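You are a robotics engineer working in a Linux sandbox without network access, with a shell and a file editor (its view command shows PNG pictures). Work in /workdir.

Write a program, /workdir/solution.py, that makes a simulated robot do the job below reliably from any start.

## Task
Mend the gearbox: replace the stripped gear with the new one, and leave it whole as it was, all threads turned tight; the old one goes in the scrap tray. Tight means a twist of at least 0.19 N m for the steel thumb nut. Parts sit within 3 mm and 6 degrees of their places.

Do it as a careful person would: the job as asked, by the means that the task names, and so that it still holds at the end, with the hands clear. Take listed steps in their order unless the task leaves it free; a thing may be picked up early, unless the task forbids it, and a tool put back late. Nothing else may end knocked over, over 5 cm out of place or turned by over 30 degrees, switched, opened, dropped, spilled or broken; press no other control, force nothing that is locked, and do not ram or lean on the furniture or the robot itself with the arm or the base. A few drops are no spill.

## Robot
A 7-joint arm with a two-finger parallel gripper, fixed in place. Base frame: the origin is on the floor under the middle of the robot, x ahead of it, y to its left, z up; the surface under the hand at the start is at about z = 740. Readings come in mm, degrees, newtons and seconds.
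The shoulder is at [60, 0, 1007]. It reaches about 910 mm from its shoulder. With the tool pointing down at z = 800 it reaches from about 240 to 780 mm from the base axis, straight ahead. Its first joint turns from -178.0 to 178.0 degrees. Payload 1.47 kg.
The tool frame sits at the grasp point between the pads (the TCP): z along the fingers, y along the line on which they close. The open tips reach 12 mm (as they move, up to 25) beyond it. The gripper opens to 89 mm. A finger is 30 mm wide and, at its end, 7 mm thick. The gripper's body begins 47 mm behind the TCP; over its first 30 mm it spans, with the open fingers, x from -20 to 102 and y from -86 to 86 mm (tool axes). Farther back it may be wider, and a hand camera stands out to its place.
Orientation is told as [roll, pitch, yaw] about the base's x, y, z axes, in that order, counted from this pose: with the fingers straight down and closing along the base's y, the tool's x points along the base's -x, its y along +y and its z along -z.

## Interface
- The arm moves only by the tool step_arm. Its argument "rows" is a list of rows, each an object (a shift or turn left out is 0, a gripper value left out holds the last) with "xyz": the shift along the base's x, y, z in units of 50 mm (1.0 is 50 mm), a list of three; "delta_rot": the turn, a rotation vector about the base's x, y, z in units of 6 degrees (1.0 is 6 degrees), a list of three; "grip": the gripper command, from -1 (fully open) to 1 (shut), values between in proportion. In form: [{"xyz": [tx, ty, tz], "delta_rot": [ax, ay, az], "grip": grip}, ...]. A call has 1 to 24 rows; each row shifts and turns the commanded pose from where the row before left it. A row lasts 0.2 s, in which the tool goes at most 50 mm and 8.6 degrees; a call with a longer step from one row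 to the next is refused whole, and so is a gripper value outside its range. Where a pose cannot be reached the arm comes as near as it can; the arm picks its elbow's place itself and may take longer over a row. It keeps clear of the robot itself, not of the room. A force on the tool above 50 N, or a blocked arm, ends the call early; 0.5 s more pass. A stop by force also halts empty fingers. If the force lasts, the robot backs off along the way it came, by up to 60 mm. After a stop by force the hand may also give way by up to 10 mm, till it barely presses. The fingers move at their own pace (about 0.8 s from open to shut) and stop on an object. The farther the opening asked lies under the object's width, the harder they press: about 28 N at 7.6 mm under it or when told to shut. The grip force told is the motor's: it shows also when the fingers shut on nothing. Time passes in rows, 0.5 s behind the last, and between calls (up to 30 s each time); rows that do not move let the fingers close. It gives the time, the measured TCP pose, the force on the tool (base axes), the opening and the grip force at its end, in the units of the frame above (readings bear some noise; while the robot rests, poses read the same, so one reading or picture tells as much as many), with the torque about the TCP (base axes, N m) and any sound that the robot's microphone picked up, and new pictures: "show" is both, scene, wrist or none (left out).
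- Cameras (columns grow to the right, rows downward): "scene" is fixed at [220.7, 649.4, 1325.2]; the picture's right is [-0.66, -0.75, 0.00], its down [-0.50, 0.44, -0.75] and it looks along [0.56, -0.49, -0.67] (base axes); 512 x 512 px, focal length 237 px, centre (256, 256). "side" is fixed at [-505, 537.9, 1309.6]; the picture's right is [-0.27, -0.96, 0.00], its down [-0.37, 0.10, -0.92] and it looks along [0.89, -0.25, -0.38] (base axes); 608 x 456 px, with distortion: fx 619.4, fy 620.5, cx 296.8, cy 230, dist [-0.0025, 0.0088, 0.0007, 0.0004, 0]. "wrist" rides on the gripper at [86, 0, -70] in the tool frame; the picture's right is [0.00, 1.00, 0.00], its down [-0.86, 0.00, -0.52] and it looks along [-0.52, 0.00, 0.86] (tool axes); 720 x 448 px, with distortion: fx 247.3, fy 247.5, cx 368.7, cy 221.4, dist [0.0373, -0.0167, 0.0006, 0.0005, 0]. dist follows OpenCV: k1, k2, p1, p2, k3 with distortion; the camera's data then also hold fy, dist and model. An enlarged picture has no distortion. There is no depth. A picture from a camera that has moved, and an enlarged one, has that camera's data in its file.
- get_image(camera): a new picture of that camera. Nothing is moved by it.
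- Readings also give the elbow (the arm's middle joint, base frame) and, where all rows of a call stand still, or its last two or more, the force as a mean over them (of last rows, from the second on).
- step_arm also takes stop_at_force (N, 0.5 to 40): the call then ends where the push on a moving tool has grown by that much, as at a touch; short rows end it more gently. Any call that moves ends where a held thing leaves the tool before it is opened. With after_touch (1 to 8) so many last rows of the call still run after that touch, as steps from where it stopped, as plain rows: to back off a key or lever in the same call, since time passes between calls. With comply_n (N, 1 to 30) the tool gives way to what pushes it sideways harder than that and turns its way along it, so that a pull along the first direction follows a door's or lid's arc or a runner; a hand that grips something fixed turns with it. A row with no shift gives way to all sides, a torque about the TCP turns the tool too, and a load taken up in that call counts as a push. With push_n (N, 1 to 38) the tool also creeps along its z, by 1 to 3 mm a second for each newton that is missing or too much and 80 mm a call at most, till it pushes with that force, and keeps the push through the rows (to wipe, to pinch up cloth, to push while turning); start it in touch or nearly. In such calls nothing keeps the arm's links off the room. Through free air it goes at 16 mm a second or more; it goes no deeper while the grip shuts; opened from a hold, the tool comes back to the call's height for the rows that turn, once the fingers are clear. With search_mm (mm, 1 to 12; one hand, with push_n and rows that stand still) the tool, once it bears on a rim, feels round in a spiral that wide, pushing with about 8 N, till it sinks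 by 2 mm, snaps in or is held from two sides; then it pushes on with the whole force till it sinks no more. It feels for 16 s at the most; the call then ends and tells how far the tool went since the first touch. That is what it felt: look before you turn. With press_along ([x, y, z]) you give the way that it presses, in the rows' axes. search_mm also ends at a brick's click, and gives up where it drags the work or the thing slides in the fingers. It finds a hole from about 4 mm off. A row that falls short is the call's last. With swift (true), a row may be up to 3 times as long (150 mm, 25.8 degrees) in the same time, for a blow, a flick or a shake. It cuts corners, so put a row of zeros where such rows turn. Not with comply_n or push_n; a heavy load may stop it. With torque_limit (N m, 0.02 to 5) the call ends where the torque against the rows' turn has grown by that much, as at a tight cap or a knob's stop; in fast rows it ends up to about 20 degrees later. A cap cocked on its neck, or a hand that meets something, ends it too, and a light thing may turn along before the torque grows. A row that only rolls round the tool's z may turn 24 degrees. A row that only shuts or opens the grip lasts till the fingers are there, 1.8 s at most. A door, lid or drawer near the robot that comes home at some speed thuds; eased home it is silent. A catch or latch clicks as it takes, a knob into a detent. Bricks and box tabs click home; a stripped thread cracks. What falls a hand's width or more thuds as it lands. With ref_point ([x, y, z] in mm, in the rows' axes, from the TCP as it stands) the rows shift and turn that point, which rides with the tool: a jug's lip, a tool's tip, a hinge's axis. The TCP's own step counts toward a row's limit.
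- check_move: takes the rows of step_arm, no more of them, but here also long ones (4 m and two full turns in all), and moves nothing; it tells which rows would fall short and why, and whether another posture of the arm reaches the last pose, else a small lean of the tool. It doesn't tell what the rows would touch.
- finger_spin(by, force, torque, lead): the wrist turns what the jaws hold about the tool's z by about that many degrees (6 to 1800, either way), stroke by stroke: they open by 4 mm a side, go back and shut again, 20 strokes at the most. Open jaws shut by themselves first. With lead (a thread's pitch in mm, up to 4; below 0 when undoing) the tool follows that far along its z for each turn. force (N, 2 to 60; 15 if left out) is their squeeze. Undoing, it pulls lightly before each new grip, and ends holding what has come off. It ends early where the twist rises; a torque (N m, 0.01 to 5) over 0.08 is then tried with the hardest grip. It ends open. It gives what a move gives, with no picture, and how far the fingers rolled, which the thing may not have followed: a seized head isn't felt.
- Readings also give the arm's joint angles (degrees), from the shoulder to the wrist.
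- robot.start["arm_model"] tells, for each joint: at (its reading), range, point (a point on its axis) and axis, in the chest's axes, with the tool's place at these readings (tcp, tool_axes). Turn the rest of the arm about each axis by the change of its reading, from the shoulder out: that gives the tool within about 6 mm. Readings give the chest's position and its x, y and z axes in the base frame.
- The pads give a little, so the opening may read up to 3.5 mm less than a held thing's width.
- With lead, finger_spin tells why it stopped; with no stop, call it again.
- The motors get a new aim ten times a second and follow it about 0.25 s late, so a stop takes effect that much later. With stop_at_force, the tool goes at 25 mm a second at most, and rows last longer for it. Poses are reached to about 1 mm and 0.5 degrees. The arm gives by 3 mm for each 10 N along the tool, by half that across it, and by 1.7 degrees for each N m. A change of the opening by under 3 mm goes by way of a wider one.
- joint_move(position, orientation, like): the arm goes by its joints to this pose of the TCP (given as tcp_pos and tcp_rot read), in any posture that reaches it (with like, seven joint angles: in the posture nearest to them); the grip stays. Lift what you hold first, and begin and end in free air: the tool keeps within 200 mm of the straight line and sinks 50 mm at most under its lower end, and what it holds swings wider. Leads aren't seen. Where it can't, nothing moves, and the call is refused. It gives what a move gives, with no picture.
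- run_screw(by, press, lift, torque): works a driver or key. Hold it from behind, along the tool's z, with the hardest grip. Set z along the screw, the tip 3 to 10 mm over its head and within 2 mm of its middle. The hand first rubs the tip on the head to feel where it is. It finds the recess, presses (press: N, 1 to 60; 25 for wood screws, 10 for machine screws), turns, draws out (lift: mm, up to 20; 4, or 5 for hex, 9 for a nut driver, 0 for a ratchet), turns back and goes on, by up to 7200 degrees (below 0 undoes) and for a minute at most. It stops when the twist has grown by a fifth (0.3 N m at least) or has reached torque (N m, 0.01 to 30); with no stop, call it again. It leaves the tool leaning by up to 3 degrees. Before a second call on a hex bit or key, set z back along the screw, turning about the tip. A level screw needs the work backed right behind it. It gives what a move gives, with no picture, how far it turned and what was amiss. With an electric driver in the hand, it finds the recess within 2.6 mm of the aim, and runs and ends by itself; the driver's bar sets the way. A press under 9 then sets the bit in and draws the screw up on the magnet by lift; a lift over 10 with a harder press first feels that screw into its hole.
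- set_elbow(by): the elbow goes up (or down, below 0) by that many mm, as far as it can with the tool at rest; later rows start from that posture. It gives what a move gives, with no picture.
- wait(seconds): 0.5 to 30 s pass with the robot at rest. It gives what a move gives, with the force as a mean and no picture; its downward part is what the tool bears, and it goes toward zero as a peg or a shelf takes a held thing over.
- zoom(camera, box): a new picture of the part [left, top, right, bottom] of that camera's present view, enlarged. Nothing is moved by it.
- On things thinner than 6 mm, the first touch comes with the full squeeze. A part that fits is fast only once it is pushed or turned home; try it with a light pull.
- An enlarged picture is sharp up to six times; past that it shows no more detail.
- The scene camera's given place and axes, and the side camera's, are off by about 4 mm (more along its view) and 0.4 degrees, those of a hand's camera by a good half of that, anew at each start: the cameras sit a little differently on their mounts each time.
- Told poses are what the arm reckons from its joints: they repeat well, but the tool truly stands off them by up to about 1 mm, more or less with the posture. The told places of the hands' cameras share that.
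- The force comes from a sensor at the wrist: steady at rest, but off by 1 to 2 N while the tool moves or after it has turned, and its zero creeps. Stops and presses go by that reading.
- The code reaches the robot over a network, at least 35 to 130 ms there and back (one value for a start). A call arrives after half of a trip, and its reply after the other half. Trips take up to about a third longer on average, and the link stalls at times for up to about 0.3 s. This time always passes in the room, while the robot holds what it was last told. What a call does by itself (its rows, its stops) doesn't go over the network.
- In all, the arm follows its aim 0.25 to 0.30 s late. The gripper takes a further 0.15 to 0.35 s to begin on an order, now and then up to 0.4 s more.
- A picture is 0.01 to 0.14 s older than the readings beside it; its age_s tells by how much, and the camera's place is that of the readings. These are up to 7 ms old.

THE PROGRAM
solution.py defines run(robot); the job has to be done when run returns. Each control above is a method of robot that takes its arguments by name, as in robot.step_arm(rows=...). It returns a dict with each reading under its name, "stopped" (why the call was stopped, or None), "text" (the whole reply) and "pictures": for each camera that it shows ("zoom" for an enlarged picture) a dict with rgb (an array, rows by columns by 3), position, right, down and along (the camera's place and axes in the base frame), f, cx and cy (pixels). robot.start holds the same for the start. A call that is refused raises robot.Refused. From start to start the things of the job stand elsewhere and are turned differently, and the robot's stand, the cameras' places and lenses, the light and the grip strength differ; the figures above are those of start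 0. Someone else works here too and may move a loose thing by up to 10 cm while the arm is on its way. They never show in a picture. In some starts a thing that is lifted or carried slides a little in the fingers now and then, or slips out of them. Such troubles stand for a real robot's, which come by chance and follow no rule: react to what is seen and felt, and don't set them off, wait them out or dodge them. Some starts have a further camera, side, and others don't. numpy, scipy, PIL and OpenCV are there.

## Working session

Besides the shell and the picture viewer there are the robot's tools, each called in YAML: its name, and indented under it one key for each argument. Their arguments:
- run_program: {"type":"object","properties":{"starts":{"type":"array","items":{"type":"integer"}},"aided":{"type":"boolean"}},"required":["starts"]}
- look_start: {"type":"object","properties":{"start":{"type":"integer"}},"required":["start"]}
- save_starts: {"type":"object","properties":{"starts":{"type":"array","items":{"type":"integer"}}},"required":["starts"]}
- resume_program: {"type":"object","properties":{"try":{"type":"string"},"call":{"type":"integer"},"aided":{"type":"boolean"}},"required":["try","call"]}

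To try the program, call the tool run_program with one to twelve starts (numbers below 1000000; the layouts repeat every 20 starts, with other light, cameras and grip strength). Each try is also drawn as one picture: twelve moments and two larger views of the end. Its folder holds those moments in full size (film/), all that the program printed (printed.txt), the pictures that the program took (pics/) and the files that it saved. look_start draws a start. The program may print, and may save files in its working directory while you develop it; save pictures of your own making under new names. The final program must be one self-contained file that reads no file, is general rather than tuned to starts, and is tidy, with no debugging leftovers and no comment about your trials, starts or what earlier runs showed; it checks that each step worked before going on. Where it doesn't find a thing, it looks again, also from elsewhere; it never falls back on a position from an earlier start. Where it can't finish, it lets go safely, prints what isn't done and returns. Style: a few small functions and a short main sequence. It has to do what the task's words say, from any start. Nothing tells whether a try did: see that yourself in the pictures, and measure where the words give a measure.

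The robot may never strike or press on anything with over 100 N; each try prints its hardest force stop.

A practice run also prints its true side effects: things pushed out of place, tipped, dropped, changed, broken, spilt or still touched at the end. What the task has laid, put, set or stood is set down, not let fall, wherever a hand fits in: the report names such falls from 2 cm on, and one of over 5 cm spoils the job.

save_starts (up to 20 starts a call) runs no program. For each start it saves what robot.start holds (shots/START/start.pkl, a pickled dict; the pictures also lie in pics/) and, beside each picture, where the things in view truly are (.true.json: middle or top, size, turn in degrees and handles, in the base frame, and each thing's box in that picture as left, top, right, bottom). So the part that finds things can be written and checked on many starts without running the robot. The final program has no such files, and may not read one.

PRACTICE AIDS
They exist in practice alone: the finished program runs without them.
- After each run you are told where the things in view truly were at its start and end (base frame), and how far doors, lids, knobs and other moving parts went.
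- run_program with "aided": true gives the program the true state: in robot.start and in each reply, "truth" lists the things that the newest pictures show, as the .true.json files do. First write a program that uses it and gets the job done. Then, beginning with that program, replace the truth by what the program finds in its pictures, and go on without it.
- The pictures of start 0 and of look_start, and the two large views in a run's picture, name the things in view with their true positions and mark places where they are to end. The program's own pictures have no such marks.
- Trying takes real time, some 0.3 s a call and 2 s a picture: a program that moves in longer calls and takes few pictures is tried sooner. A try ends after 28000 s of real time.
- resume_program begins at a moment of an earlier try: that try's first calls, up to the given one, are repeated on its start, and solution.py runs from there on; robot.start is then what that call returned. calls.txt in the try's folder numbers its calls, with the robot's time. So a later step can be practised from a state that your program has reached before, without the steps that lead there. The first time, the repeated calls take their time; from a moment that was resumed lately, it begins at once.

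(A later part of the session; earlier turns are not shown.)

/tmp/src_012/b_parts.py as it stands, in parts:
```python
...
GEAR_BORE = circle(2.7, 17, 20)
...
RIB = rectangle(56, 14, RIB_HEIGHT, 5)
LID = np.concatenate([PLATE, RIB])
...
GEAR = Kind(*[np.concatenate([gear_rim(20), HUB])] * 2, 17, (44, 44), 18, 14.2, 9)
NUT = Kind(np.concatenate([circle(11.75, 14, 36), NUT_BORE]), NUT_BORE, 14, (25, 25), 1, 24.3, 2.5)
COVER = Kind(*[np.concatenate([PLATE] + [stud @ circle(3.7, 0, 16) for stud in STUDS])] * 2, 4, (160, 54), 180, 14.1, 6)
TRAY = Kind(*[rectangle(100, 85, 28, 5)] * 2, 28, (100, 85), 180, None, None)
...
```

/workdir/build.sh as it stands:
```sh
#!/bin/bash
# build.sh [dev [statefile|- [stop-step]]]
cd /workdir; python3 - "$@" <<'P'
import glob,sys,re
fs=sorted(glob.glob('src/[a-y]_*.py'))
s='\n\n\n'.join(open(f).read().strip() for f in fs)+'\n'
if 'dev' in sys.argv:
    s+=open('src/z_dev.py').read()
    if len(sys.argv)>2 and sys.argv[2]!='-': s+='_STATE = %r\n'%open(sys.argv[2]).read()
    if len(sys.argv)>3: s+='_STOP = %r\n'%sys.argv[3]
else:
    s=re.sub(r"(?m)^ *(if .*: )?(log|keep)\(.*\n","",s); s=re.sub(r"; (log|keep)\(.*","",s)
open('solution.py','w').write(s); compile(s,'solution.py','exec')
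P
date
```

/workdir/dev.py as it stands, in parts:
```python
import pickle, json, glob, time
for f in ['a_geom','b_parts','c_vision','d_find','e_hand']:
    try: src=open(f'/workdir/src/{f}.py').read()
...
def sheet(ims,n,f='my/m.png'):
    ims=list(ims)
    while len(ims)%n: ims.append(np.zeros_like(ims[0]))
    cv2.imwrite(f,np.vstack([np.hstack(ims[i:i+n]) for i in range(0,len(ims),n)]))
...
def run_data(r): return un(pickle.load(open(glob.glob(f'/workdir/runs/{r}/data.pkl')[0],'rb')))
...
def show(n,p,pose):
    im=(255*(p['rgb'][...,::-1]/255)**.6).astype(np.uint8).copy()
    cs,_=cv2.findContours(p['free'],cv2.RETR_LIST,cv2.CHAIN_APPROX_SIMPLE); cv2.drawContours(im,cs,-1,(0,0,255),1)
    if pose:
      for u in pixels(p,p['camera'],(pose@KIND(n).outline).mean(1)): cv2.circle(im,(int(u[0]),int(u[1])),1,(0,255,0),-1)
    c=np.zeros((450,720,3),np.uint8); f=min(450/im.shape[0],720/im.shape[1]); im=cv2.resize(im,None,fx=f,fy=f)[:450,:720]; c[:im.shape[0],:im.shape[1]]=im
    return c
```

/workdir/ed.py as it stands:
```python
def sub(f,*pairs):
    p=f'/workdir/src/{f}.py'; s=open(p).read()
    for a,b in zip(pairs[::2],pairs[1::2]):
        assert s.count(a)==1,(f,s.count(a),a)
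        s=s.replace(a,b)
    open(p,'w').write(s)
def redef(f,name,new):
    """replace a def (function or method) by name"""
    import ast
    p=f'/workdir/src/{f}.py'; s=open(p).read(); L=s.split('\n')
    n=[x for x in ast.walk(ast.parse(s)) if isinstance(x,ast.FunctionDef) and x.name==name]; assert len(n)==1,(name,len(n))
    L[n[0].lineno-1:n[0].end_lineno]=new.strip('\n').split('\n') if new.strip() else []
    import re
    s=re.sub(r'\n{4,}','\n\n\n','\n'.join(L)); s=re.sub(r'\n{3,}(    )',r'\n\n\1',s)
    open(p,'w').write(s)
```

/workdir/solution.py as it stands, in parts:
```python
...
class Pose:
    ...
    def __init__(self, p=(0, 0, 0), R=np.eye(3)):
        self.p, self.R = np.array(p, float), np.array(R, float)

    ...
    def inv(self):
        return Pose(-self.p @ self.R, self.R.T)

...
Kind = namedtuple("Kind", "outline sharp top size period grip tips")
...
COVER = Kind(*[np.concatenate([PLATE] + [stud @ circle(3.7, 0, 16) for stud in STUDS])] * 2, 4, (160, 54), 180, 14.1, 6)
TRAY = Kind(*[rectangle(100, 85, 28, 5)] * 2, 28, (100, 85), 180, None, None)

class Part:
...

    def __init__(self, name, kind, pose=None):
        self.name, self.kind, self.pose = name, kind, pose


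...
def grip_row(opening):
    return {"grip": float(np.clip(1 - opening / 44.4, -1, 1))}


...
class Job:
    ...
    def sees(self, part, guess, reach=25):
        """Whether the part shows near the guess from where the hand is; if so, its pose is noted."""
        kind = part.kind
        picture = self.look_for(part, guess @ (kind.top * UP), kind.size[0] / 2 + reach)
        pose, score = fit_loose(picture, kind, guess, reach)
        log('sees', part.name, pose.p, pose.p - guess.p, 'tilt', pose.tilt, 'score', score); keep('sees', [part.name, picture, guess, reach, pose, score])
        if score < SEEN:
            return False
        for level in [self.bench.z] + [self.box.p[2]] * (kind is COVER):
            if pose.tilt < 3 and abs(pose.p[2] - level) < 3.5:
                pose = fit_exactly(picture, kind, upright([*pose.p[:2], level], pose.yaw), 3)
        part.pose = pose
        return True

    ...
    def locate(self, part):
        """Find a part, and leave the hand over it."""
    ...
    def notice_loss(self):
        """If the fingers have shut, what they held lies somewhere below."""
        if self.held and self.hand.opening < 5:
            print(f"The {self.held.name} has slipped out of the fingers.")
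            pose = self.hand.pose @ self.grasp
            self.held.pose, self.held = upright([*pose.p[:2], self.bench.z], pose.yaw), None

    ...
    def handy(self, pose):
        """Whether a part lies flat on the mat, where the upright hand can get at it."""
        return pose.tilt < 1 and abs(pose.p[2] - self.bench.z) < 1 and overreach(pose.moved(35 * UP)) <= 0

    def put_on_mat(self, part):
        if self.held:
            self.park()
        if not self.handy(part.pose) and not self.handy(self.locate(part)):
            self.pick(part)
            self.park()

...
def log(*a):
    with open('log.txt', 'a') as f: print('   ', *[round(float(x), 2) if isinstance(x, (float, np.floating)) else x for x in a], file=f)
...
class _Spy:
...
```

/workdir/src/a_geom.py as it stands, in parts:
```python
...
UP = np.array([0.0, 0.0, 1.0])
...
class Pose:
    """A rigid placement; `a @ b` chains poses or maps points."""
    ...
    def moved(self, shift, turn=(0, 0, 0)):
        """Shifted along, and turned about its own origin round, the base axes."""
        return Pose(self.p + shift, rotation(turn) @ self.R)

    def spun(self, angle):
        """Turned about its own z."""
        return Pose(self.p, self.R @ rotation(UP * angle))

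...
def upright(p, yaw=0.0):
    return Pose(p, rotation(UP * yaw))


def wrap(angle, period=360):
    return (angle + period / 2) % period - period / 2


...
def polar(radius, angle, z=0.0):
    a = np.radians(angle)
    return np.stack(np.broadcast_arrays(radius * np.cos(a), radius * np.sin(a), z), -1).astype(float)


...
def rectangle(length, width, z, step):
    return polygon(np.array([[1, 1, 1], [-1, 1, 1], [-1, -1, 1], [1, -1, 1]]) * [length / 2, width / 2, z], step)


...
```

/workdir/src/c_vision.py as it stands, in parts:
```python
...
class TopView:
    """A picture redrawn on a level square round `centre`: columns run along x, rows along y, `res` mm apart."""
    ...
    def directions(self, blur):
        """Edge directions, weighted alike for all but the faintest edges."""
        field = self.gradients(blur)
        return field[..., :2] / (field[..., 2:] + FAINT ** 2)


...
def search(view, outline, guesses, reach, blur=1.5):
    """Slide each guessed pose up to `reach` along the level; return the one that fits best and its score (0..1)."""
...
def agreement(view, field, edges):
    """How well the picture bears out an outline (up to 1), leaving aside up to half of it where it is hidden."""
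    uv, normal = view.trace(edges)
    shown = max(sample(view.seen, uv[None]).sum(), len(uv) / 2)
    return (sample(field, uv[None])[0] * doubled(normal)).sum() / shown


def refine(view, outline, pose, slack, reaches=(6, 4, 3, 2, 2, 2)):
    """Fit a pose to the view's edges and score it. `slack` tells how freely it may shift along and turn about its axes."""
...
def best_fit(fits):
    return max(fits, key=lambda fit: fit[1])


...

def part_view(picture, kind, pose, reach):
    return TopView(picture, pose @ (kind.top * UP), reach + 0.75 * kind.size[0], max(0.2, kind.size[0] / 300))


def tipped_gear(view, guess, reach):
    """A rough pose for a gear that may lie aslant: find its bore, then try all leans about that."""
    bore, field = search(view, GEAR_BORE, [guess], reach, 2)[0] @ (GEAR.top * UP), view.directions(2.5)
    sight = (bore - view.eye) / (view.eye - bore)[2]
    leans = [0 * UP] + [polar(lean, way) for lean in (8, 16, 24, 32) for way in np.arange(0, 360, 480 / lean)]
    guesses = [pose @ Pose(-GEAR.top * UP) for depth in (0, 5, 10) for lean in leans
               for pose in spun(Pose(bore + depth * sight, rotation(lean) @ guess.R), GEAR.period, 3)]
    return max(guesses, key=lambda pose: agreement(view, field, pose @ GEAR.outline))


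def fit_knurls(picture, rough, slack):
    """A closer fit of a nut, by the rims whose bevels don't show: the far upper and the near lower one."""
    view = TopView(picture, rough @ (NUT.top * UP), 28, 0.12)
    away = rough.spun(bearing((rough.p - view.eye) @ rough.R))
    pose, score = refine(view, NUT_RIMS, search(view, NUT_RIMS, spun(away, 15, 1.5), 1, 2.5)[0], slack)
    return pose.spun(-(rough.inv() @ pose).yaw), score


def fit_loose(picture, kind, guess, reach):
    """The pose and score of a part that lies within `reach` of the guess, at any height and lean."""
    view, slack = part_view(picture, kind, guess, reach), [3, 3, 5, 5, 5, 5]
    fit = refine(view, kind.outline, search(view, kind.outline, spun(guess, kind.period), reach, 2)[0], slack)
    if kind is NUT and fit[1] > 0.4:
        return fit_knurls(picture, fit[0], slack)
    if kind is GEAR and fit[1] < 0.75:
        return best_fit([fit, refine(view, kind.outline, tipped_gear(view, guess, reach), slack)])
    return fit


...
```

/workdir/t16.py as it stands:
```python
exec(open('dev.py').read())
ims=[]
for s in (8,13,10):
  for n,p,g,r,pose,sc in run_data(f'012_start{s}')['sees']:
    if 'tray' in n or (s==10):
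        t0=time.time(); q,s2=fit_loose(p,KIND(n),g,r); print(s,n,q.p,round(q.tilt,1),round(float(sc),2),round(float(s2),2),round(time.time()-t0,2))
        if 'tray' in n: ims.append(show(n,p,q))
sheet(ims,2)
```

View /workdir/my/m.png

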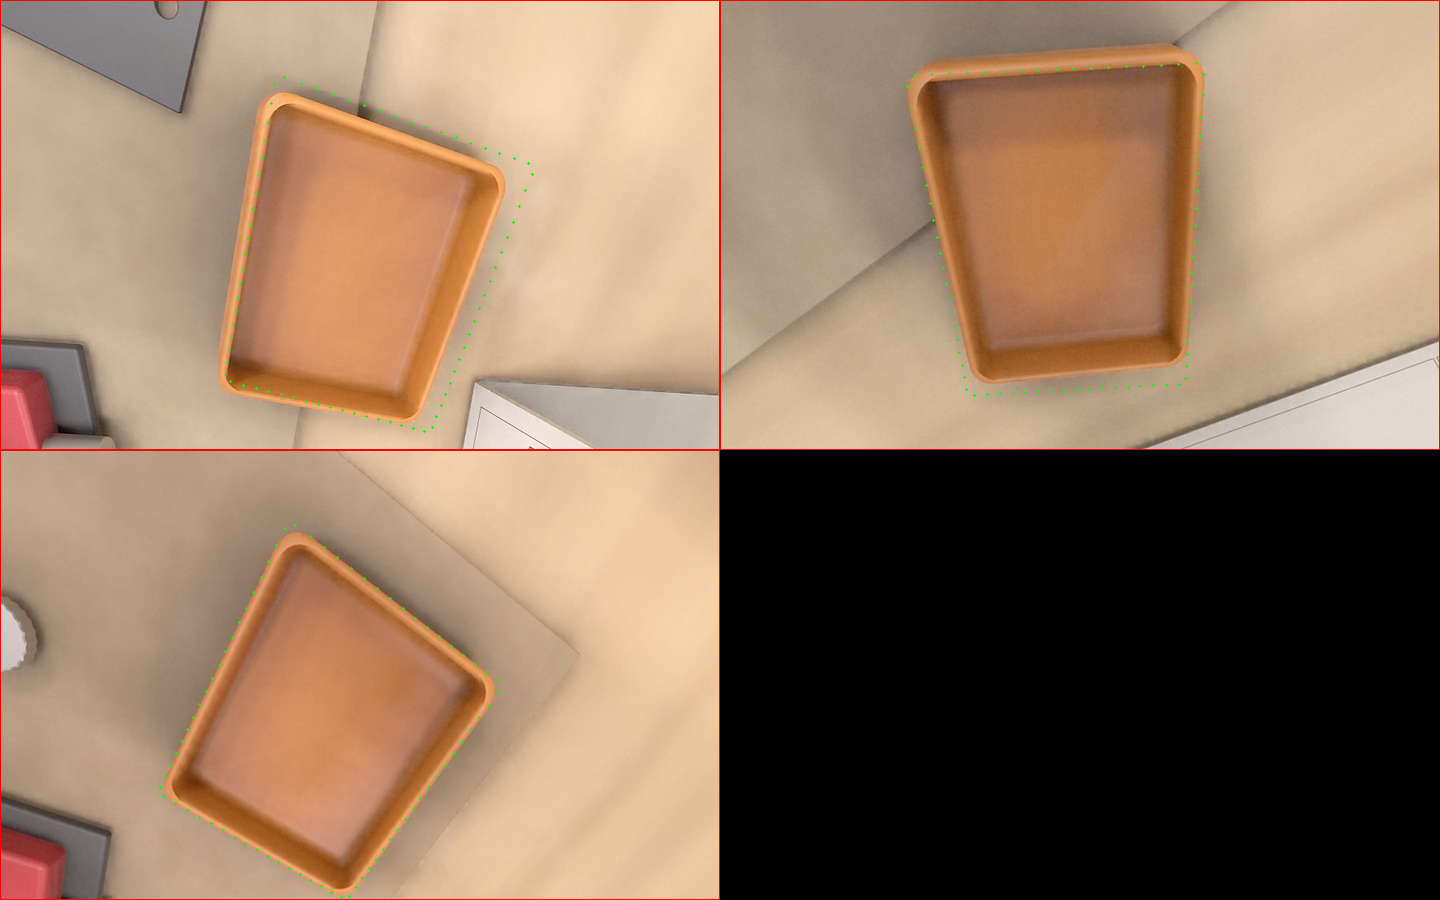

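```bash
cd /workdir && cp /tmp/src_012/c_vision.py /tmp/src_012/a_geom.py src/ && cat > /tmp/e.py <<'E'
exec(open('/workdir/ed.py').read())
redef('c_vision','tipped_gear','''
def tipped_gear(view, guess, reach):
    """A rough pose for a gear that may lie aslant: find its bore, then try all leans about that."""
    bore, field = search(view, GEAR_BORE, [guess], reach, 2)[0] @ (GEAR.top * UP), view.directions(2.5)
    sight = (bore - view.eye) / (view.eye - bore)[2]
    guesses = [pose @ Pose(-GEAR.top * UP) for depth in (-5, 0, 5, 10) for way in leaned(Pose(bore + depth * sight), 40, 8)
               for pose in spun(way, GEAR.period, 3)]
    return max(guesses, key=lambda pose: agreement(view, field, pose @ GEAR.outline))


def tipped_plate(picture, kind, guess, reach):
    """A rough pose for the cover or the tray that may lie aslant, found in ever finer steps."""
    pose = upright(guess.p)
    for res, turns, lean, rise in ((2, 180, 45, 16), (1, 10, 14, 12), (0.5, 5, 5, 4)):
        view = TopView(picture, pose @ (kind.top * UP), reach + 0.75 * kind.size[0], res)
        guesses = [way.moved(z * UP) for turned in spun(pose, turns, 2 * res) for way in leaned(turned, lean, 4.5 * res)
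                   for z in np.arange(-rise, rise + 1, 4 * res)]
        pose, reach = search(view, kind.outline[::2], guesses, reach, 1.2)[0], 7 * res
    return pose
''')
sub('c_vision','''def part_view(''','''def leaned(pose, most, step):
    """The pose tipped every way by up to `most`."""
    return [pose] + [pose.moved(0, polar(lean, way)) for lean in np.arange(step, most + 1, step)
                     for way in np.arange(0, 360, 60 * step / lean)]


def part_view(''','''    if kind is GEAR and fit[1] < 0.75:
        return best_fit([fit, refine(view, kind.outline, tipped_gear(view, guess, reach), slack)])
''','''    if kind is not NUT and fit[1] < 0.68:
        rough = tipped_gear(view, guess, reach) if kind is GEAR else tipped_plate(picture, kind, guess, reach)
        return best_fit([fit, refine(view, kind.outline, rough, slack)])
''')
E
python3 /tmp/e.py; python3 t16.py | grep tray; grep -h "sees cover\|sees scrap" runs/012*/log.txt | awk '{printf "%s %s; ", $2, $NF}'
```

```text
8 scrap tray [394.14 601.85 736.36] 13.2 0.56 0.88 6.55
13 scrap tray [546.58 477.52 733.14] 6.3 0.58 0.88 6.64
10 scrap tray [385.52 468.77 748.96] 0.5 0.85 0.85 0.28
cover 0.7; cover 0.9; scrap 0.85; cover 0.91; cover 0.74; cover 0.75; cover 0.92; scrap 0.82; cover 0.92; cover 0.75; cover 0.68; cover 0.91; scrap 0.86; cover 0.91; cover 0.72; cover 0.74; cover 0.94; scrap 0.58; cover 0.92; cover 0.77; cover 0.72; cover 0.89; scrap 0.86; cover 0.88; cover 0.73; cover 0.73; cover 0.92; scrap 0.85; cover 0.92; cover 0.72; cover 0.73; cover 0.92; scrap 0.87; cover 0.92; cover 0.73; cover 0.74; cover 0.92; scrap 0.86; cover 0.92; cover 0.74; cover 0.73; cover 0.93; scrap 0.84; cover 0.93; cover 0.76; cover 0.72; cover 0.89; scrap 0.85; cover 0.9; cover 0.73; cover 0.72; cover 0.92; scrap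 0.85; cover 0.92; cover 0.74; cover 0.74; cover 0.94; scrap 0.56; cover 0.94; cover 0.76; 
```

```bash
cd /workdir && cat > t17.py <<'E'
exec(open('dev.py').read())
import sys
S=[5,8,10,11,12,13,14,15,16,17,18,19]
DD={s:run_data(f'012_start{s}') for s in S}
for inner in (None,(95,80),(94,79),(93,78)):
  K=TRAY._replace(outline=np.concatenate([TRAY.outline,rectangle(*inner,28,5)])) if inner else TRAY
  out=[]
  for s in S:
    for n,p,g,r,pose,sc in DD[s]['sees']:
      if 'tray' in n:
        q,s2=fit_loose(p,K,g,r); out.append('%.0f/%.0f/%.2f'%(q.p[2],q.tilt,s2))
  print(inner,*out)
ims=[]
for name,O in (('now',COVER.outline),('rib',np.concatenate([COVER.outline,RIB])),('lid',LID)):
  K=COVER._replace(outline=O); out=[[],[]]
  for s in S:
    lev=[g.p[2] for n,p,g,r,pose,sc in DD[s]['sees'] if n=='cover'][0]
    for n,p,g,r,pose,sc in DD[s]['sees']:
      if n=='cover' and len(out[int(g.p[2]>780)])<=S.index(s):
        q,s2=fit_loose(p,K,g,r); out[int(g.p[2]>780)].append('%.1f/%.1f/%.2f'%(wrap(q.p[2]-lev,55),q.tilt,s2))
        if name=='now' and s in (10,12): ims.append(show(n,p,q))
  print(name,*out[0]); print(name,*out[1])
sheet(ims,2)
E
python3 t17.py
```

```text
None 750/0/0.85 736/13/0.88 749/1/0.85 750/2/0.82 749/0/0.86 733/6/0.88 749/0/0.86 749/1/0.85 749/1/0.87 749/0/0.86 749/2/0.84 750/1/0.85
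(95, 80) 750/0/0.87 750/8/0.80 749/1/0.87 749/0/0.87 749/0/0.88 746/7/0.86 749/0/0.88 749/1/0.87 749/0/0.88 750/1/0.88 749/0/0.88 749/0/0.87
(94, 79) 750/0/0.86 748/13/0.84 750/1/0.85 751/0/0.86 749/0/0.87 746/8/0.83 749/0/0.87 749/0/0.87 749/1/0.87 750/2/0.86 750/1/0.86 750/1/0.86
(93, 78) 750/0/0.83 747/4/0.71 749/1/0.83 750/2/0.80 749/0/0.81 746/6/0.81 749/0/0.82 749/2/0.82 749/1/0.84 751/2/0.77 749/2/0.81 750/1/0.79
now 0.6/0.2/0.92 0.4/0.1/0.94 0.2/0.2/0.90 0.8/0.3/0.92 0.8/0.3/0.91 -0.0/0.3/0.94 0.4/0.2/0.89 0.0/0.1/0.92 0.1/0.2/0.92 -0.3/0.2/0.92 0.4/0.2/0.93 1.0/0.5/0.89
now -1.8/1.0/0.72 -2.6/1.6/0.74 -2.8/1.4/0.70 -2.2/1.2/0.75 -3.2/1.9/0.68 -2.0/1.1/0.74 -0.7/0.4/0.72 -2.4/1.4/0.73 -2.9/1.5/0.73 -2.4/1.4/0.74 -2.2/1.4/0.73 -2.2/1.3/0.72
rib 0.6/0.2/0.86 0.6/0.2/0.88 0.2/0.2/0.83 0.8/0.4/0.85 0.9/0.3/0.87 0.1/0.2/0.88 0.5/0.2/0.82 0.1/0.1/0.81 0.1/0.0/0.85 -0.2/0.2/0.84 0.4/0.2/0.88 0.9/0.5/0.85
rib -1.9/1.1/0.72 -2.4/1.4/0.74 -2.7/1.4/0.69 -2.1/1.2/0.72 -3.0/1.7/0.70 -2.1/1.2/0.72 -2.6/1.5/0.74 -2.4/1.4/0.72 -2.7/1.5/0.72 -2.4/1.5/0.72 -2.2/1.4/0.71 -2.1/1.3/0.70
lid 0.6/0.2/0.88 0.6/0.2/0.88 0.2/0.2/0.85 0.8/0.4/0.87 0.9/0.3/0.90 0.2/0.2/0.89 0.5/0.2/0.86 0.6/4.6/0.85 0.1/0.1/0.88 -0.1/0.1/0.85 0.4/0.1/0.90 1.0/0.5/0.88
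lid -1.5/0.8/0.76 -2.4/1.4/0.81 -2.7/1.4/0.77 -2.1/1.1/0.80 -2.9/1.6/0.80 -2.2/1.2/0.80 -2.6/1.5/0.82 -2.4/1.4/0.78 -2.8/1.4/0.81 -2.5/1.5/0.79 -2.3/1.4/0.78 -2.2/1.3/0.76
```

View /workdir/my/m.png

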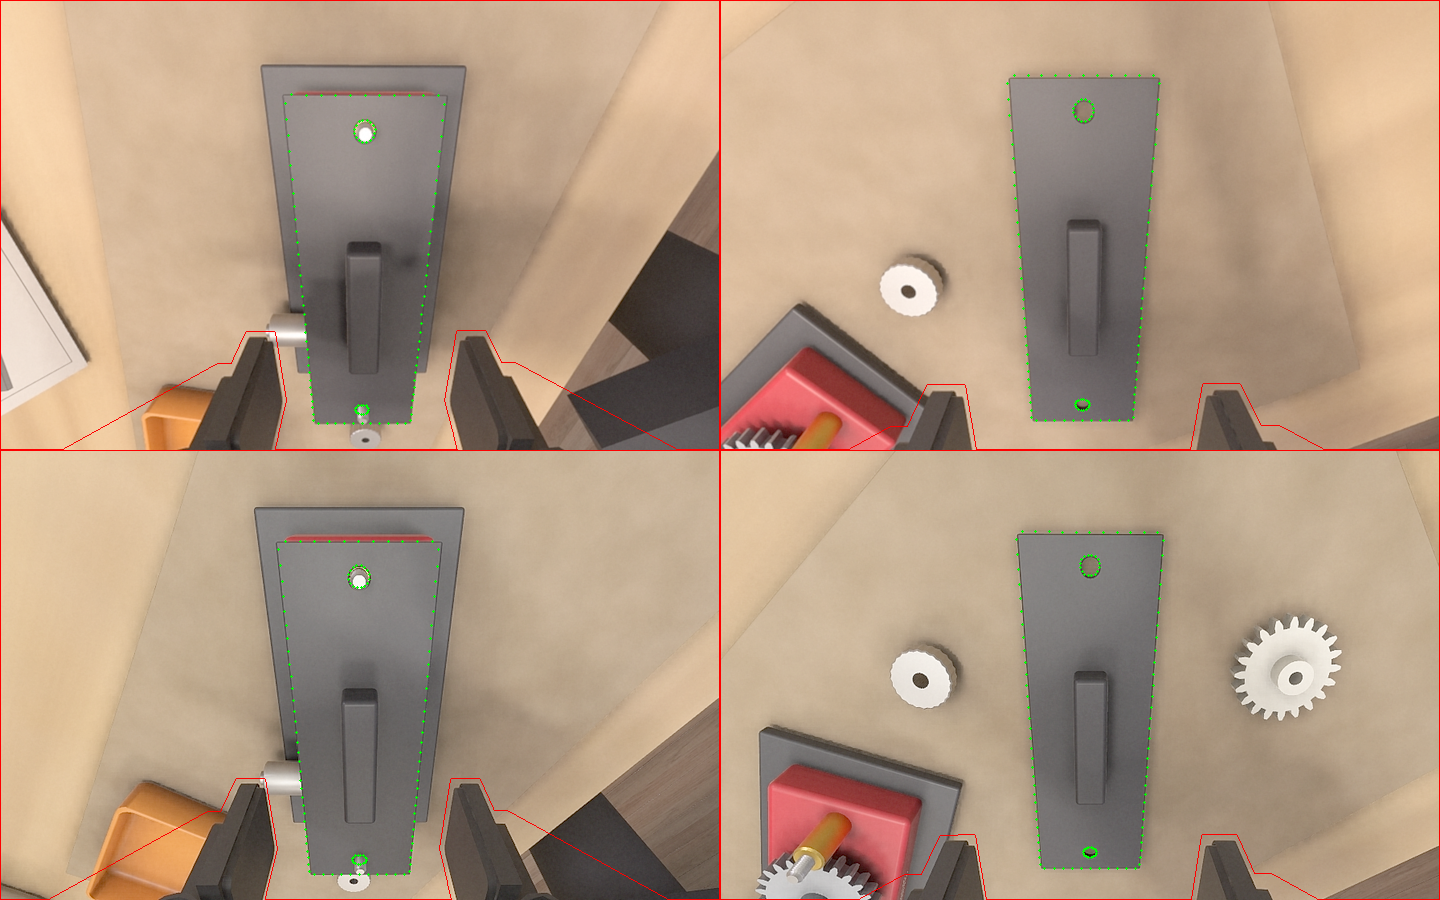

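```bash
cd /workdir && cat > /tmp/e.py <<'E'
exec(open('/workdir/ed.py').read())
sub('b_parts','TRAY = Kind(*[rectangle(100, 85, 28, 5)] * 2,','TRAY = Kind(*[np.concatenate([rectangle(100, 85, 28, 5), rectangle(94, 79, 28, 5)])] * 2,')
sub('f_job','if pose.tilt < 3 and abs(pose.p[2] - level) < 3.5:','if pose.tilt < 3.5 and -5.5 < pose.p[2] - level < 2.5:',
'''            self.held.pose, self.held = upright([*pose.p[:2], self.bench.z], pose.yaw), None''','''            self.held.pose, self.held.lost, self.held = upright([*pose.p[:2], self.bench.z], pose.yaw), True, None''',
'''        part.pose = pose
        return True''','''        part.pose, part.lost = pose, False
        return True''',
'''        if not self.handy(part.pose) and not self.handy(self.locate(part)):''','''        if (part.lost or not self.handy(part.pose)) and not self.handy(self.locate(part)):''')
sub('b_parts','''    def __init__(self, name, kind, pose=None):
        self.name, self.kind, self.pose = name, kind, pose''','''    def __init__(self, name, kind):
        self.name, self.kind, self.pose, self.lost = name, kind, None, False''')
E
python3 /tmp/e.py; cat > xdrop.py <<'E'

# ---- practice only: let go of carried parts at random
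import random as _rnd, os as _os
_R = _rnd.Random(_os.urandom(8)); _D = {'job': None, 'left': 0}
_attempt2 = attempt
def attempt(job, name, step):
    _D.update(job=job, left=int(_R.random() < _PDROP.get(name.split()[-1], 0.5)))
    return _attempt2(job, name, step)
_getattr = _Spy.__getattr__
def _step_arm(s, rows, **k):
    call = _getattr(s, 'step_arm')
    if _D['left'] and _D['job'].held and len(rows) >= 5 and not k and _D['job'].hand.pose.p[2] > 0 and sum(np.linalg.norm(r.get('xyz', [0])) for r in rows) > 0.8:
        _D['left'] = 0; n = _R.randrange(0, len(rows) - 2); rows = [dict(r) for r in rows[:n + 3]]
        rows[n].update(grip_row(_D['job'].hand.opening + 8))
        call(rows=rows); rep = call(rows=[grip_row(0)]); log('TROUBLE injected drop', _D['job'].held.name, _D['job'].box.inv() @ np.array(rep['tcp_pos']))
        return dict(rep, stopped='the held thing left the tool')
    return call(rows=rows, **k)
_Spy.step_arm = _step_arm
_PDROP = {}
E
./build.sh dev; cat xdrop.py >> solution.py
```

```text
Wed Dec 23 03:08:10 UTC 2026
```

run_program:
  starts: [1,2,4,8,9,10,13,17]

```text
start 1: the program ran to its end; ended at 265 s after 146 calls; force stops 0; side effects: none; picture: runs/013_start1/film.png
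truly, at the start (base frame, mm): gearbox housing middle [312.0, 323.0, 784.0], turned -62.0 degrees; brass pinion middle [287.0, 359.0, 796.0], turned -62.0 degrees; large gear middle [322.0, 291.0, 796.0], turned -62.0 degrees; new gear middle [366.0, 466.0, 759.0], turned 53.0 degrees; gear cover middle [307.0, 320.0, 815.0], turned -62.0 degrees; steel thumb nut middle [275.0, 381.0, 817.0], turned -62.0 degrees; steel thumb nut middle [339.0, 259.0, 817.0], turned -62.0 degrees; stripped gear middle [303.0, 330.0, 796.0], turned -62.0 degrees; scrap top [455.0, 425.0, 752.0], turned -117.0 degrees; brown work mat middle [349.0, 328.0, 745.0], turned -45.0 degrees
truly, at the end (base frame, mm): gearbox housing middle [312.0, 322.0, 784.0], turned -62.0 degrees; brass pinion middle [287.0, 357.0, 796.0], turned -62.0 degrees; large gear middle [323.0, 290.0, 796.0], turned -62.0 degrees; new gear middle [366.0, 466.0, 759.0], turned 53.0 degrees; gear cover middle [307.0, 319.0, 815.0], turned -62.0 degrees; steel thumb nut middle [246.0, 405.0, 758.0], turned 8.0 degrees; steel thumb nut middle [340.0, 258.0, 817.0], turned -62.0 degrees; stripped gear middle [303.0, 329.0, 796.0], turned -62.0 degrees; scrap top [456.0, 425.0, 752.0], turned -117.0 degrees; brown work mat middle [349.0, 328.0, 745.0], turned -45.0 degrees; scrap tray middle [457.0, 426.0, 762.0], turned -117.0 degrees; gearbox leaflet middle [642.0, 528.0, 873.0], turned -46.0 degrees
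take off the first nut: a move was cut short
The thumb nut has slipped out of the fingers.
take off the first nut: something is in the way of the thumb nut
take off the first nut: something is in the way of the thumb nut
take off the first nut: the thumb nut cannot be found
take off the first nut: the thumb nut cannot be found
Not done: take off the first nut; take off the second nut; take off the cover; lay the stripped gear in the scrap tray; fit the new gear; fit the cover; start the first nut; tighten the first nut; start the second nut; tighten the second nut

start 2: the program ran to its end; ended at 383 s after 211 calls; force stops 0; side effects: gb worn was dropped, not set down; picture: runs/013_start2/film.png
truly, at the start (base frame, mm): gearbox housing middle [527.0, 205.0, 784.0], turned -57.0 degrees; brass pinion middle [498.0, 239.0, 796.0], turned -57.0 degrees; large gear middle [540.0, 174.0, 796.0], turned -57.0 degrees; new gear middle [585.0, 329.0, 748.0], turned 112.0 degrees; gear cover middle [522.0, 202.0, 815.0], turned -57.0 degrees; steel thumb nut middle [484.0, 260.0, 817.0], turned -57.0 degrees; steel thumb nut middle [560.0, 144.0, 817.0], turned -57.0 degrees; stripped gear middle [517.0, 212.0, 796.0], turned -57.0 degrees; scrap top [396.0, 358.0, 755.0], turned -37.0 degrees; brown work mat middle [525.0, 189.0, 745.0], turned -37.0 degrees
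truly, at the end (base frame, mm): gearbox housing middle [527.0, 205.0, 784.0], turned -57.0 degrees; brass pinion middle [498.0, 239.0, 796.0], turned -57.0 degrees; large gear middle [540.0, 174.0, 796.0], turned -57.0 degrees; new gear middle [585.0, 329.0, 748.0], turned 112.0 degrees; gear cover middle [673.0, 100.0, 760.0], turned -87.0 degrees; steel thumb nut middle [393.0, 244.0, 758.0], turned 70.0 degrees; steel thumb nut middle [600.0, 83.0, 758.0], turned 64.0 degrees; stripped gear middle [440.0, 305.0, 772.0], turned 39.0 degrees; scrap top [396.0, 358.0, 755.0], turned -37.0 degrees; brown work mat middle [525.0, 189.0, 745.0], turned -37.0 degrees; folded blue t-shirt middle [953.0, -6.0, 771.0], turned -44.0 degrees; folded blue t-shirt middle [956.0, 3.0, 750.0], turned -46.0 degrees
lay the stripped gear in the scrap tray: a move was cut short
The stripped gear has slipped out of the fingers.
lay the stripped gear in the scrap tray: the stripped gear cannot be found
lay the stripped gear in the scrap tray: the stripped gear cannot be found
lay the stripped gear in the scrap tray: the stripped gear cannot be found
lay the stripped gear in the scrap tray: the stripped gear cannot be found
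Not done: lay the stripped gear in the scrap tray; fit the new gear; fit the cover; start the first nut; tighten the first nut; start the second nut; tighten the second nut

start 4: the program ran to its end; ended at 427 s after 229 calls; force stops 0; side effects: none; picture: runs/013_start4/film.png
truly, at the start (base frame, mm): gearbox housing middle [439.0, 194.0, 784.0], turned -38.0 degrees; brass pinion middle [400.0, 216.0, 796.0], turned -38.0 degrees; large gear middle [461.0, 169.0, 796.0], turned -38.0 degrees; new gear middle [622.0, 276.0, 755.0], turned -48.0 degrees; gear cover middle [435.0, 189.0, 815.0], turned -38.0 degrees; steel thumb nut middle [381.0, 232.0, 817.0], turned -38.0 degrees; steel thumb nut middle [489.0, 146.0, 817.0], turned -38.0 degrees; stripped gear middle [427.0, 197.0, 796.0], turned -38.0 degrees; scrap top [484.0, 364.0, 755.0], turned -96.0 degrees; red t-shirt middle [241.0, 731.0, 779.0], its own corners (two of the hem, then the upper outer ends) [[302.0, 707.0, 745.0], [233.0, 709.0, 745.0], [174.0, 815.0, 745.0], [252.0, 777.0, 745.0]], the middle of its top edge [243.0, 755.0, 823.0], 17% lying open; white basket middle [219.0, 735.0, 770.0], turned -45.0 degrees; scrap tray middle [484.0, 364.0, 765.0], turned -96.0 degrees; brown work mat middle [437.0, 254.0, 745.0], turned -42.0 degrees
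truly, at the end (base frame, mm): gearbox housing middle [438.0, 194.0, 784.0], turned -38.0 degrees; brass pinion middle [400.0, 216.0, 796.0], turned -38.0 degrees; large gear middle [461.0, 169.0, 796.0], turned -38.0 degrees; new gear middle [622.0, 277.0, 755.0], turned -48.0 degrees; gear cover middle [435.0, 189.0, 815.0], turned -38.0 degrees; steel thumb nut middle [319.0, 293.0, 758.0], turned -12.0 degrees; steel thumb nut middle [544.0, 81.0, 758.0], turned 61.0 degrees; stripped gear middle [426.0, 197.0, 796.0], turned -38.0 degrees; scrap top [484.0, 364.0, 755.0], turned -96.0 degrees; brown work mat middle [437.0, 255.0, 745.0], turned -42.0 degrees; scrap tray middle [484.0, 364.0, 765.0], turned -96.0 degrees; gearbox leaflet middle [661.0, 507.0, 873.0], turned -44.0 degrees; folded blue t-shirt middle [882.0, 65.0, 771.0], turned -44.0 degrees; folded blue t-shirt middle [885.0, 74.0, 750.0], turned -46.0 degrees
take off the first nut: a move was cut short
The thumb nut has slipped out of the fingers.
The thumb nut has slipped out of the fingers.
take off the first nut: the hand is empty
take off the second nut: a move was cut short
The thumb nut has slipped out of the fingers.
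take off the second nut: the thumb nut cannot be found
take off the second nut: something is in the way of the thumb nut
take off the second nut: the thumb nut cannot be found
take off the second nut: the thumb nut cannot be found
Not done: take off the second nut; take off the cover; lay the stripped gear in the scrap tray; fit the new gear; fit the cover; start the first nut; tighten the first nut; start the second nut; tighten the second nut

start 8: the program ran to its end; ended at 298 s after 168 calls; force stops 0; side effects: none; picture: runs/013_start8/film.png
truly, at the start (base frame, mm): gearbox housing middle [416.0, 411.0, 784.0], turned -34.0 degrees; brass pinion middle [376.0, 431.0, 796.0], turned -34.0 degrees; large gear middle [440.0, 388.0, 796.0], turned -34.0 degrees; new gear middle [614.0, 276.0, 759.0], turned 9.0 degrees; gear cover middle [412.0, 406.0, 815.0], turned -34.0 degrees; steel thumb nut middle [355.0, 445.0, 817.0], turned -34.0 degrees; steel thumb nut middle [470.0, 368.0, 817.0], turned -34.0 degrees; stripped gear middle [403.0, 414.0, 796.0], turned -34.0 degrees; scrap top [392.0, 604.0, 754.0], turned 133.0 degrees; brown work mat middle [396.0, 424.0, 745.0], turned -43.0 degrees; scrap tray middle [393.0, 606.0, 763.0], turned 133.0 degrees
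truly, at the end (base frame, mm): gearbox housing middle [416.0, 411.0, 784.0], turned -34.0 degrees; brass pinion middle [376.0, 431.0, 796.0], turned -34.0 degrees; large gear middle [440.0, 388.0, 796.0], turned -34.0 degrees; new gear middle [614.0, 276.0, 759.0], turned 9.0 degrees; gear cover middle [412.0, 406.0, 815.0], turned -34.0 degrees; steel thumb nut middle [355.0, 445.0, 817.0], turned -34.0 degrees; steel thumb nut middle [557.0, 323.0, 763.0], turned 72.0 degrees; stripped gear middle [403.0, 414.0, 796.0], turned -34.0 degrees; scrap top [392.0, 604.0, 754.0], turned 134.0 degrees; brown work mat middle [396.0, 424.0, 745.0], turned -43.0 degrees; gearbox leaflet middle [693.0, 594.0, 873.0], turned -34.0 degrees; scrap tray middle [394.0, 606.0, 763.0], turned 134.0 degrees
take off the first nut: a move was cut short
The thumb nut has slipped out of the fingers.
take off the first nut: the thumb nut cannot be found
take off the first nut: the thumb nut cannot be found
take off the first nut: the thumb nut cannot be found
take off the first nut: the thumb nut cannot be found
Not done: take off the first nut; take off the second nut; take off the cover; lay the stripped gear in the scrap tray; fit the new gear; fit the cover; start the first nut; tighten the first nut; start the second nut; tighten the second nut

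start 9: the program ran to its end; ended at 320 s after 175 calls; force stops 0; side effects: none; picture: runs/013_start9/film.png
truly, at the start (base frame, mm): gearbox housing middle [382.0, -31.0, 784.0], turned -81.0 degrees; brass pinion middle [369.0, 12.0, 796.0], turned -81.0 degrees; large gear middle [381.0, -64.0, 796.0], turned -81.0 degrees; new gear middle [490.0, -102.0, 759.0], turned 175.0 degrees; gear cover middle [376.0, -32.0, 815.0], turned -81.0 degrees; steel thumb nut middle [365.0, 37.0, 817.0], turned -81.0 degrees; steel thumb nut middle [387.0, -100.0, 817.0], turned -81.0 degrees; stripped gear middle [375.0, -20.0, 796.0], turned -81.0 degrees; scrap top [444.0, 145.0, 755.0], turned -84.0 degrees; brown work mat middle [411.0, -65.0, 745.0], turned -84.0 degrees; scrap tray middle [444.0, 145.0, 765.0], turned -84.0 degrees; gearbox leaflet middle [741.0, 3.0, 873.0], turned -103.0 degrees
truly, at the end (base frame, mm): gearbox housing middle [381.0, -31.0, 784.0], turned -81.0 degrees; brass pinion middle [369.0, 12.0, 796.0], turned -81.0 degrees; large gear middle [380.0, -64.0, 796.0], turned -81.0 degrees; new gear middle [490.0, -102.0, 759.0], turned 175.0 degrees; gear cover middle [375.0, -32.0, 815.0], turned -81.0 degrees; steel thumb nut middle [338.0, 94.0, 758.0], turned -41.0 degrees; steel thumb nut middle [418.0, -169.0, 758.0], turned 41.0 degrees; stripped gear middle [375.0, -20.0, 796.0], turned -81.0 degrees; scrap top [444.0, 145.0, 755.0], turned -84.0 degrees; gearbox leaflet middle [741.0, 3.0, 873.0], turned -103.0 degrees; brown work mat middle [411.0, -65.0, 745.0], turned -84.0 degrees; folded blue t-shirt middle [620.0, -528.0, 771.0], turned -89.0 degrees; folded blue t-shirt middle [629.0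, -523.0, 750.0], turned -91.0 degrees; scrap tray middle [444.0, 145.0, 765.0], turned -84.0 degrees
take off the second nut: a move was cut short
The thumb nut has slipped out of the fingers.
take off the second nut: something is in the way of the thumb nut
take off the second nut: the thumb nut cannot be found
take off the second nut: the thumb nut cannot be found
take off the second nut: the thumb nut cannot be found
Not done: take off the second nut; take off the cover; lay the stripped gear in the scrap tray; fit the new gear; fit the cover; start the first nut; tighten the first nut; start the second nut; tighten the second nut

start 10: the program ran to its end; ended at 392 s after 201 calls; force stops 0; side effects: none; picture: runs/013_start10/film.png
truly, at the start (base frame, mm): gearbox housing middle [454.0, 283.0, 784.0], turned -35.0 degrees; brass pinion middle [415.0, 304.0, 796.0], turned -35.0 degrees; large gear middle [478.0, 259.0, 796.0], turned -35.0 degrees; new gear middle [713.0, 199.0, 759.0], turned 48.0 degrees; gear cover middle [451.0, 279.0, 815.0], turned -35.0 degrees; steel thumb nut middle [394.0, 318.0, 817.0], turned -35.0 degrees; steel thumb nut middle [507.0, 239.0, 817.0], turned -35.0 degrees; stripped gear middle [442.0, 286.0, 796.0], turned -35.0 degrees; scrap top [385.0, 469.0, 755.0], turned -48.0 degrees; brown work mat middle [482.0, 280.0, 745.0], turned -48.0 degrees
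truly, at the end (base frame, mm): gearbox housing middle [454.0, 283.0, 784.0], turned -35.0 degrees; brass pinion middle [415.0, 304.0, 796.0], turned -35.0 degrees; large gear middle [477.0, 259.0, 796.0], turned -35.0 degrees; new gear middle [713.0, 199.0, 759.0], turned 48.0 degrees; gear cover middle [450.0, 278.0, 815.0], turned -35.0 degrees; steel thumb nut middle [344.0, 322.0, 763.0], turned 153.0 degrees; steel thumb nut middle [575.0, 212.0, 758.0], turned 85.0 degrees; stripped gear middle [442.0, 286.0, 796.0], turned -35.0 degrees; scrap top [385.0, 469.0, 755.0], turned -48.0 degrees
take off the second nut: a move was cut short
The thumb nut has slipped out of the fingers.
take off the second nut: the thumb nut cannot be found
take off the second nut: the thumb nut cannot be found
take off the second nut: the thumb nut cannot be found
take off the second nut: the thumb nut cannot be found
Not done: take off the second nut; take off the cover; lay the stripped gear in the scrap tray; fit the new gear; fit the cover; start the first nut; tighten the first nut; start the second nut; tighten the second nut

start 13: the program ran to its end; ended at 840 s after 445 calls; force stops 0; side effects: gb worn was dropped, not set down; picture: runs/013_start13/film.png
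truly, at the start (base frame, mm): gearbox housing middle [451.0, 347.0, 784.0], turned -64.0 degrees; brass pinion middle [427.0, 384.0, 796.0], turned -64.0 degrees; large gear middle [460.0, 315.0, 796.0], turned -64.0 degrees; new gear middle [600.0, 278.0, 759.0], turned -124.0 degrees; gear cover middle [446.0, 344.0, 815.0], turned -64.0 degrees; steel thumb nut middle [416.0, 407.0, 817.0], turned -64.0 degrees; steel thumb nut middle [476.0, 282.0, 817.0], turned -64.0 degrees; stripped gear middle [442.0, 355.0, 796.0], turned -64.0 degrees; scrap top [544.0, 476.0, 752.0], turned 17.0 degrees; brown work mat middle [475.0, 336.0, 745.0], turned -45.0 degrees; scrap tray middle [545.0, 477.0, 762.0], turned 17.0 degrees
truly, at the end (base frame, mm): gearbox housing middle [451.0, 347.0, 784.0], turned -64.0 degrees; brass pinion middle [427.0, 384.0, 796.0], turned -66.0 degrees; large gear middle [460.0, 315.0, 796.0], turned -65.0 degrees; new gear middle [441.0, 355.0, 796.0], turned -97.0 degrees; gear cover middle [446.0, 345.0, 815.0], turned -64.0 degrees; steel thumb nut middle [392.0, 495.0, 758.0], turned -35.0 degrees; steel thumb nut middle [526.0, 215.0, 758.0], turned 57.0 degrees; stripped gear middle [547.0, 479.0, 760.0], turned -22.0 degrees; scrap top [545.0, 477.0, 752.0], turned 18.0 degrees; folded blue t-shirt middle [953.0, 136.0, 771.0], turned -44.0 degrees; folded blue t-shirt middle [956.0, 145.0, 750.0], turned -46.0 degrees; teal t-shirt middle [1127.0, 298.0, 779.0], its own corners (two of the hem, then the upper outer ends) [[1066.0, 322.0, 745.0], [1135.0, 320.0, 745.0], [1194.0, 214.0, 745.0], [1116.0, 252.0, 745.0]], the middle of its top edge [1125.0, 273.0, 823.0], 17% lying open; grey basket middle [1149.0, 293.0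, 770.0], turned -45.0 degrees
take off the first nut: a move was cut short
The thumb nut has slipped out of the fingers.
take off the first nut: something is in the way of the thumb nut
take off the first nut: the thumb nut cannot be found
lay the stripped gear in the scrap tray: a move was cut short
The stripped gear has slipped out of the fingers.
fit the new gear: a move was cut short
The new gear has slipped out of the fingers.
fit the new gear: the grip on the new gear missed
start the first nut: the thumb nut cannot be found
start the first nut: a move was cut short
The thumb nut has slipped out of the fingers.
start the first nut: the thumb nut cannot be found
start the first nut: the thumb nut sits askew in the fingers
start the first nut: the thumb nut cannot be found
Not done: start the first nut; tighten the first nut; start the second nut; tighten the second nut

start 17: the program ran to its end; ended at 458 s after 227 calls; force stops 0; side effects: gb worn was dropped, not set down; picture: runs/013_start17/film.png
truly, at the start (base frame, mm): gearbox housing middle [355.0, 327.0, 784.0], turned -82.0 degrees; brass pinion middle [343.0, 370.0, 796.0], turned -82.0 degrees; large gear middle [353.0, 294.0, 796.0], turned -82.0 degrees; new gear middle [476.0, 250.0, 759.0], turned 29.0 degrees; gear cover middle [349.0, 327.0, 815.0], turned -82.0 degrees; steel thumb nut middle [340.0, 395.0, 817.0], turned -82.0 degrees; steel thumb nut middle [358.0, 258.0, 817.0], turned -82.0 degrees; stripped gear middle [348.0, 338.0, 796.0], turned -82.0 degrees; scrap top [245.0, 479.0, 755.0], turned -37.0 degrees; brown work mat middle [377.0, 313.0, 745.0], turned -37.0 degrees; scrap tray middle [245.0, 479.0, 765.0], turned -37.0 degrees
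truly, at the end (base frame, mm): gearbox housing middle [354.0, 327.0, 784.0], turned -83.0 degrees; brass pinion middle [343.0, 370.0, 796.0], turned -83.0 degrees; large gear middle [353.0, 294.0, 796.0], turned -82.0 degrees; new gear middle [476.0, 250.0, 759.0], turned 29.0 degrees; gear cover middle [545.0, 198.0, 760.0], turned -113.0 degrees; steel thumb nut middle [271.0, 328.0, 758.0], turned -3.0 degrees; steel thumb nut middle [446.0, 336.0, 758.0], turned 16.0 degrees; stripped gear middle [244.0, 375.0, 761.0], turned -82.0 degrees; scrap top [245.0, 479.0, 755.0], turned -37.0 degrees; brown work mat middle [377.0, 313.0, 745.0], turned -37.0 degrees; folded blue t-shirt middle [847.0, 100.0, 771.0], turned -44.0 degrees; folded blue t-shirt middle [850.0, 110.0, 750.0], turned -46.0 degrees; gearbox leaflet middle [612.0, 541.0, 873.0], turned -52.0 degrees
take off the first nut: a move was cut short
The thumb nut has slipped out of the fingers.
take off the second nut: a move was cut short
The thumb nut has slipped out of the fingers.
take off the cover: a move was cut short
The cover has slipped out of the fingers.
lay the stripped gear in the scrap tray: a move was cut short
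The stripped gear has slipped out of the fingers.
lay the stripped gear in the scrap tray: the stripped gear cannot be found
lay the stripped gear in the scrap tray: the stripped gear cannot be found
lay the stripped gear in the scrap tray: the stripped gear cannot be found
lay the stripped gear in the scrap tray: the stripped gear cannot be found
Not done: lay the stripped gear in the scrap tray; fit the new gear; fit the cover; start the first nut; tighten the first nut; start the second nut; tighten the second nut
```

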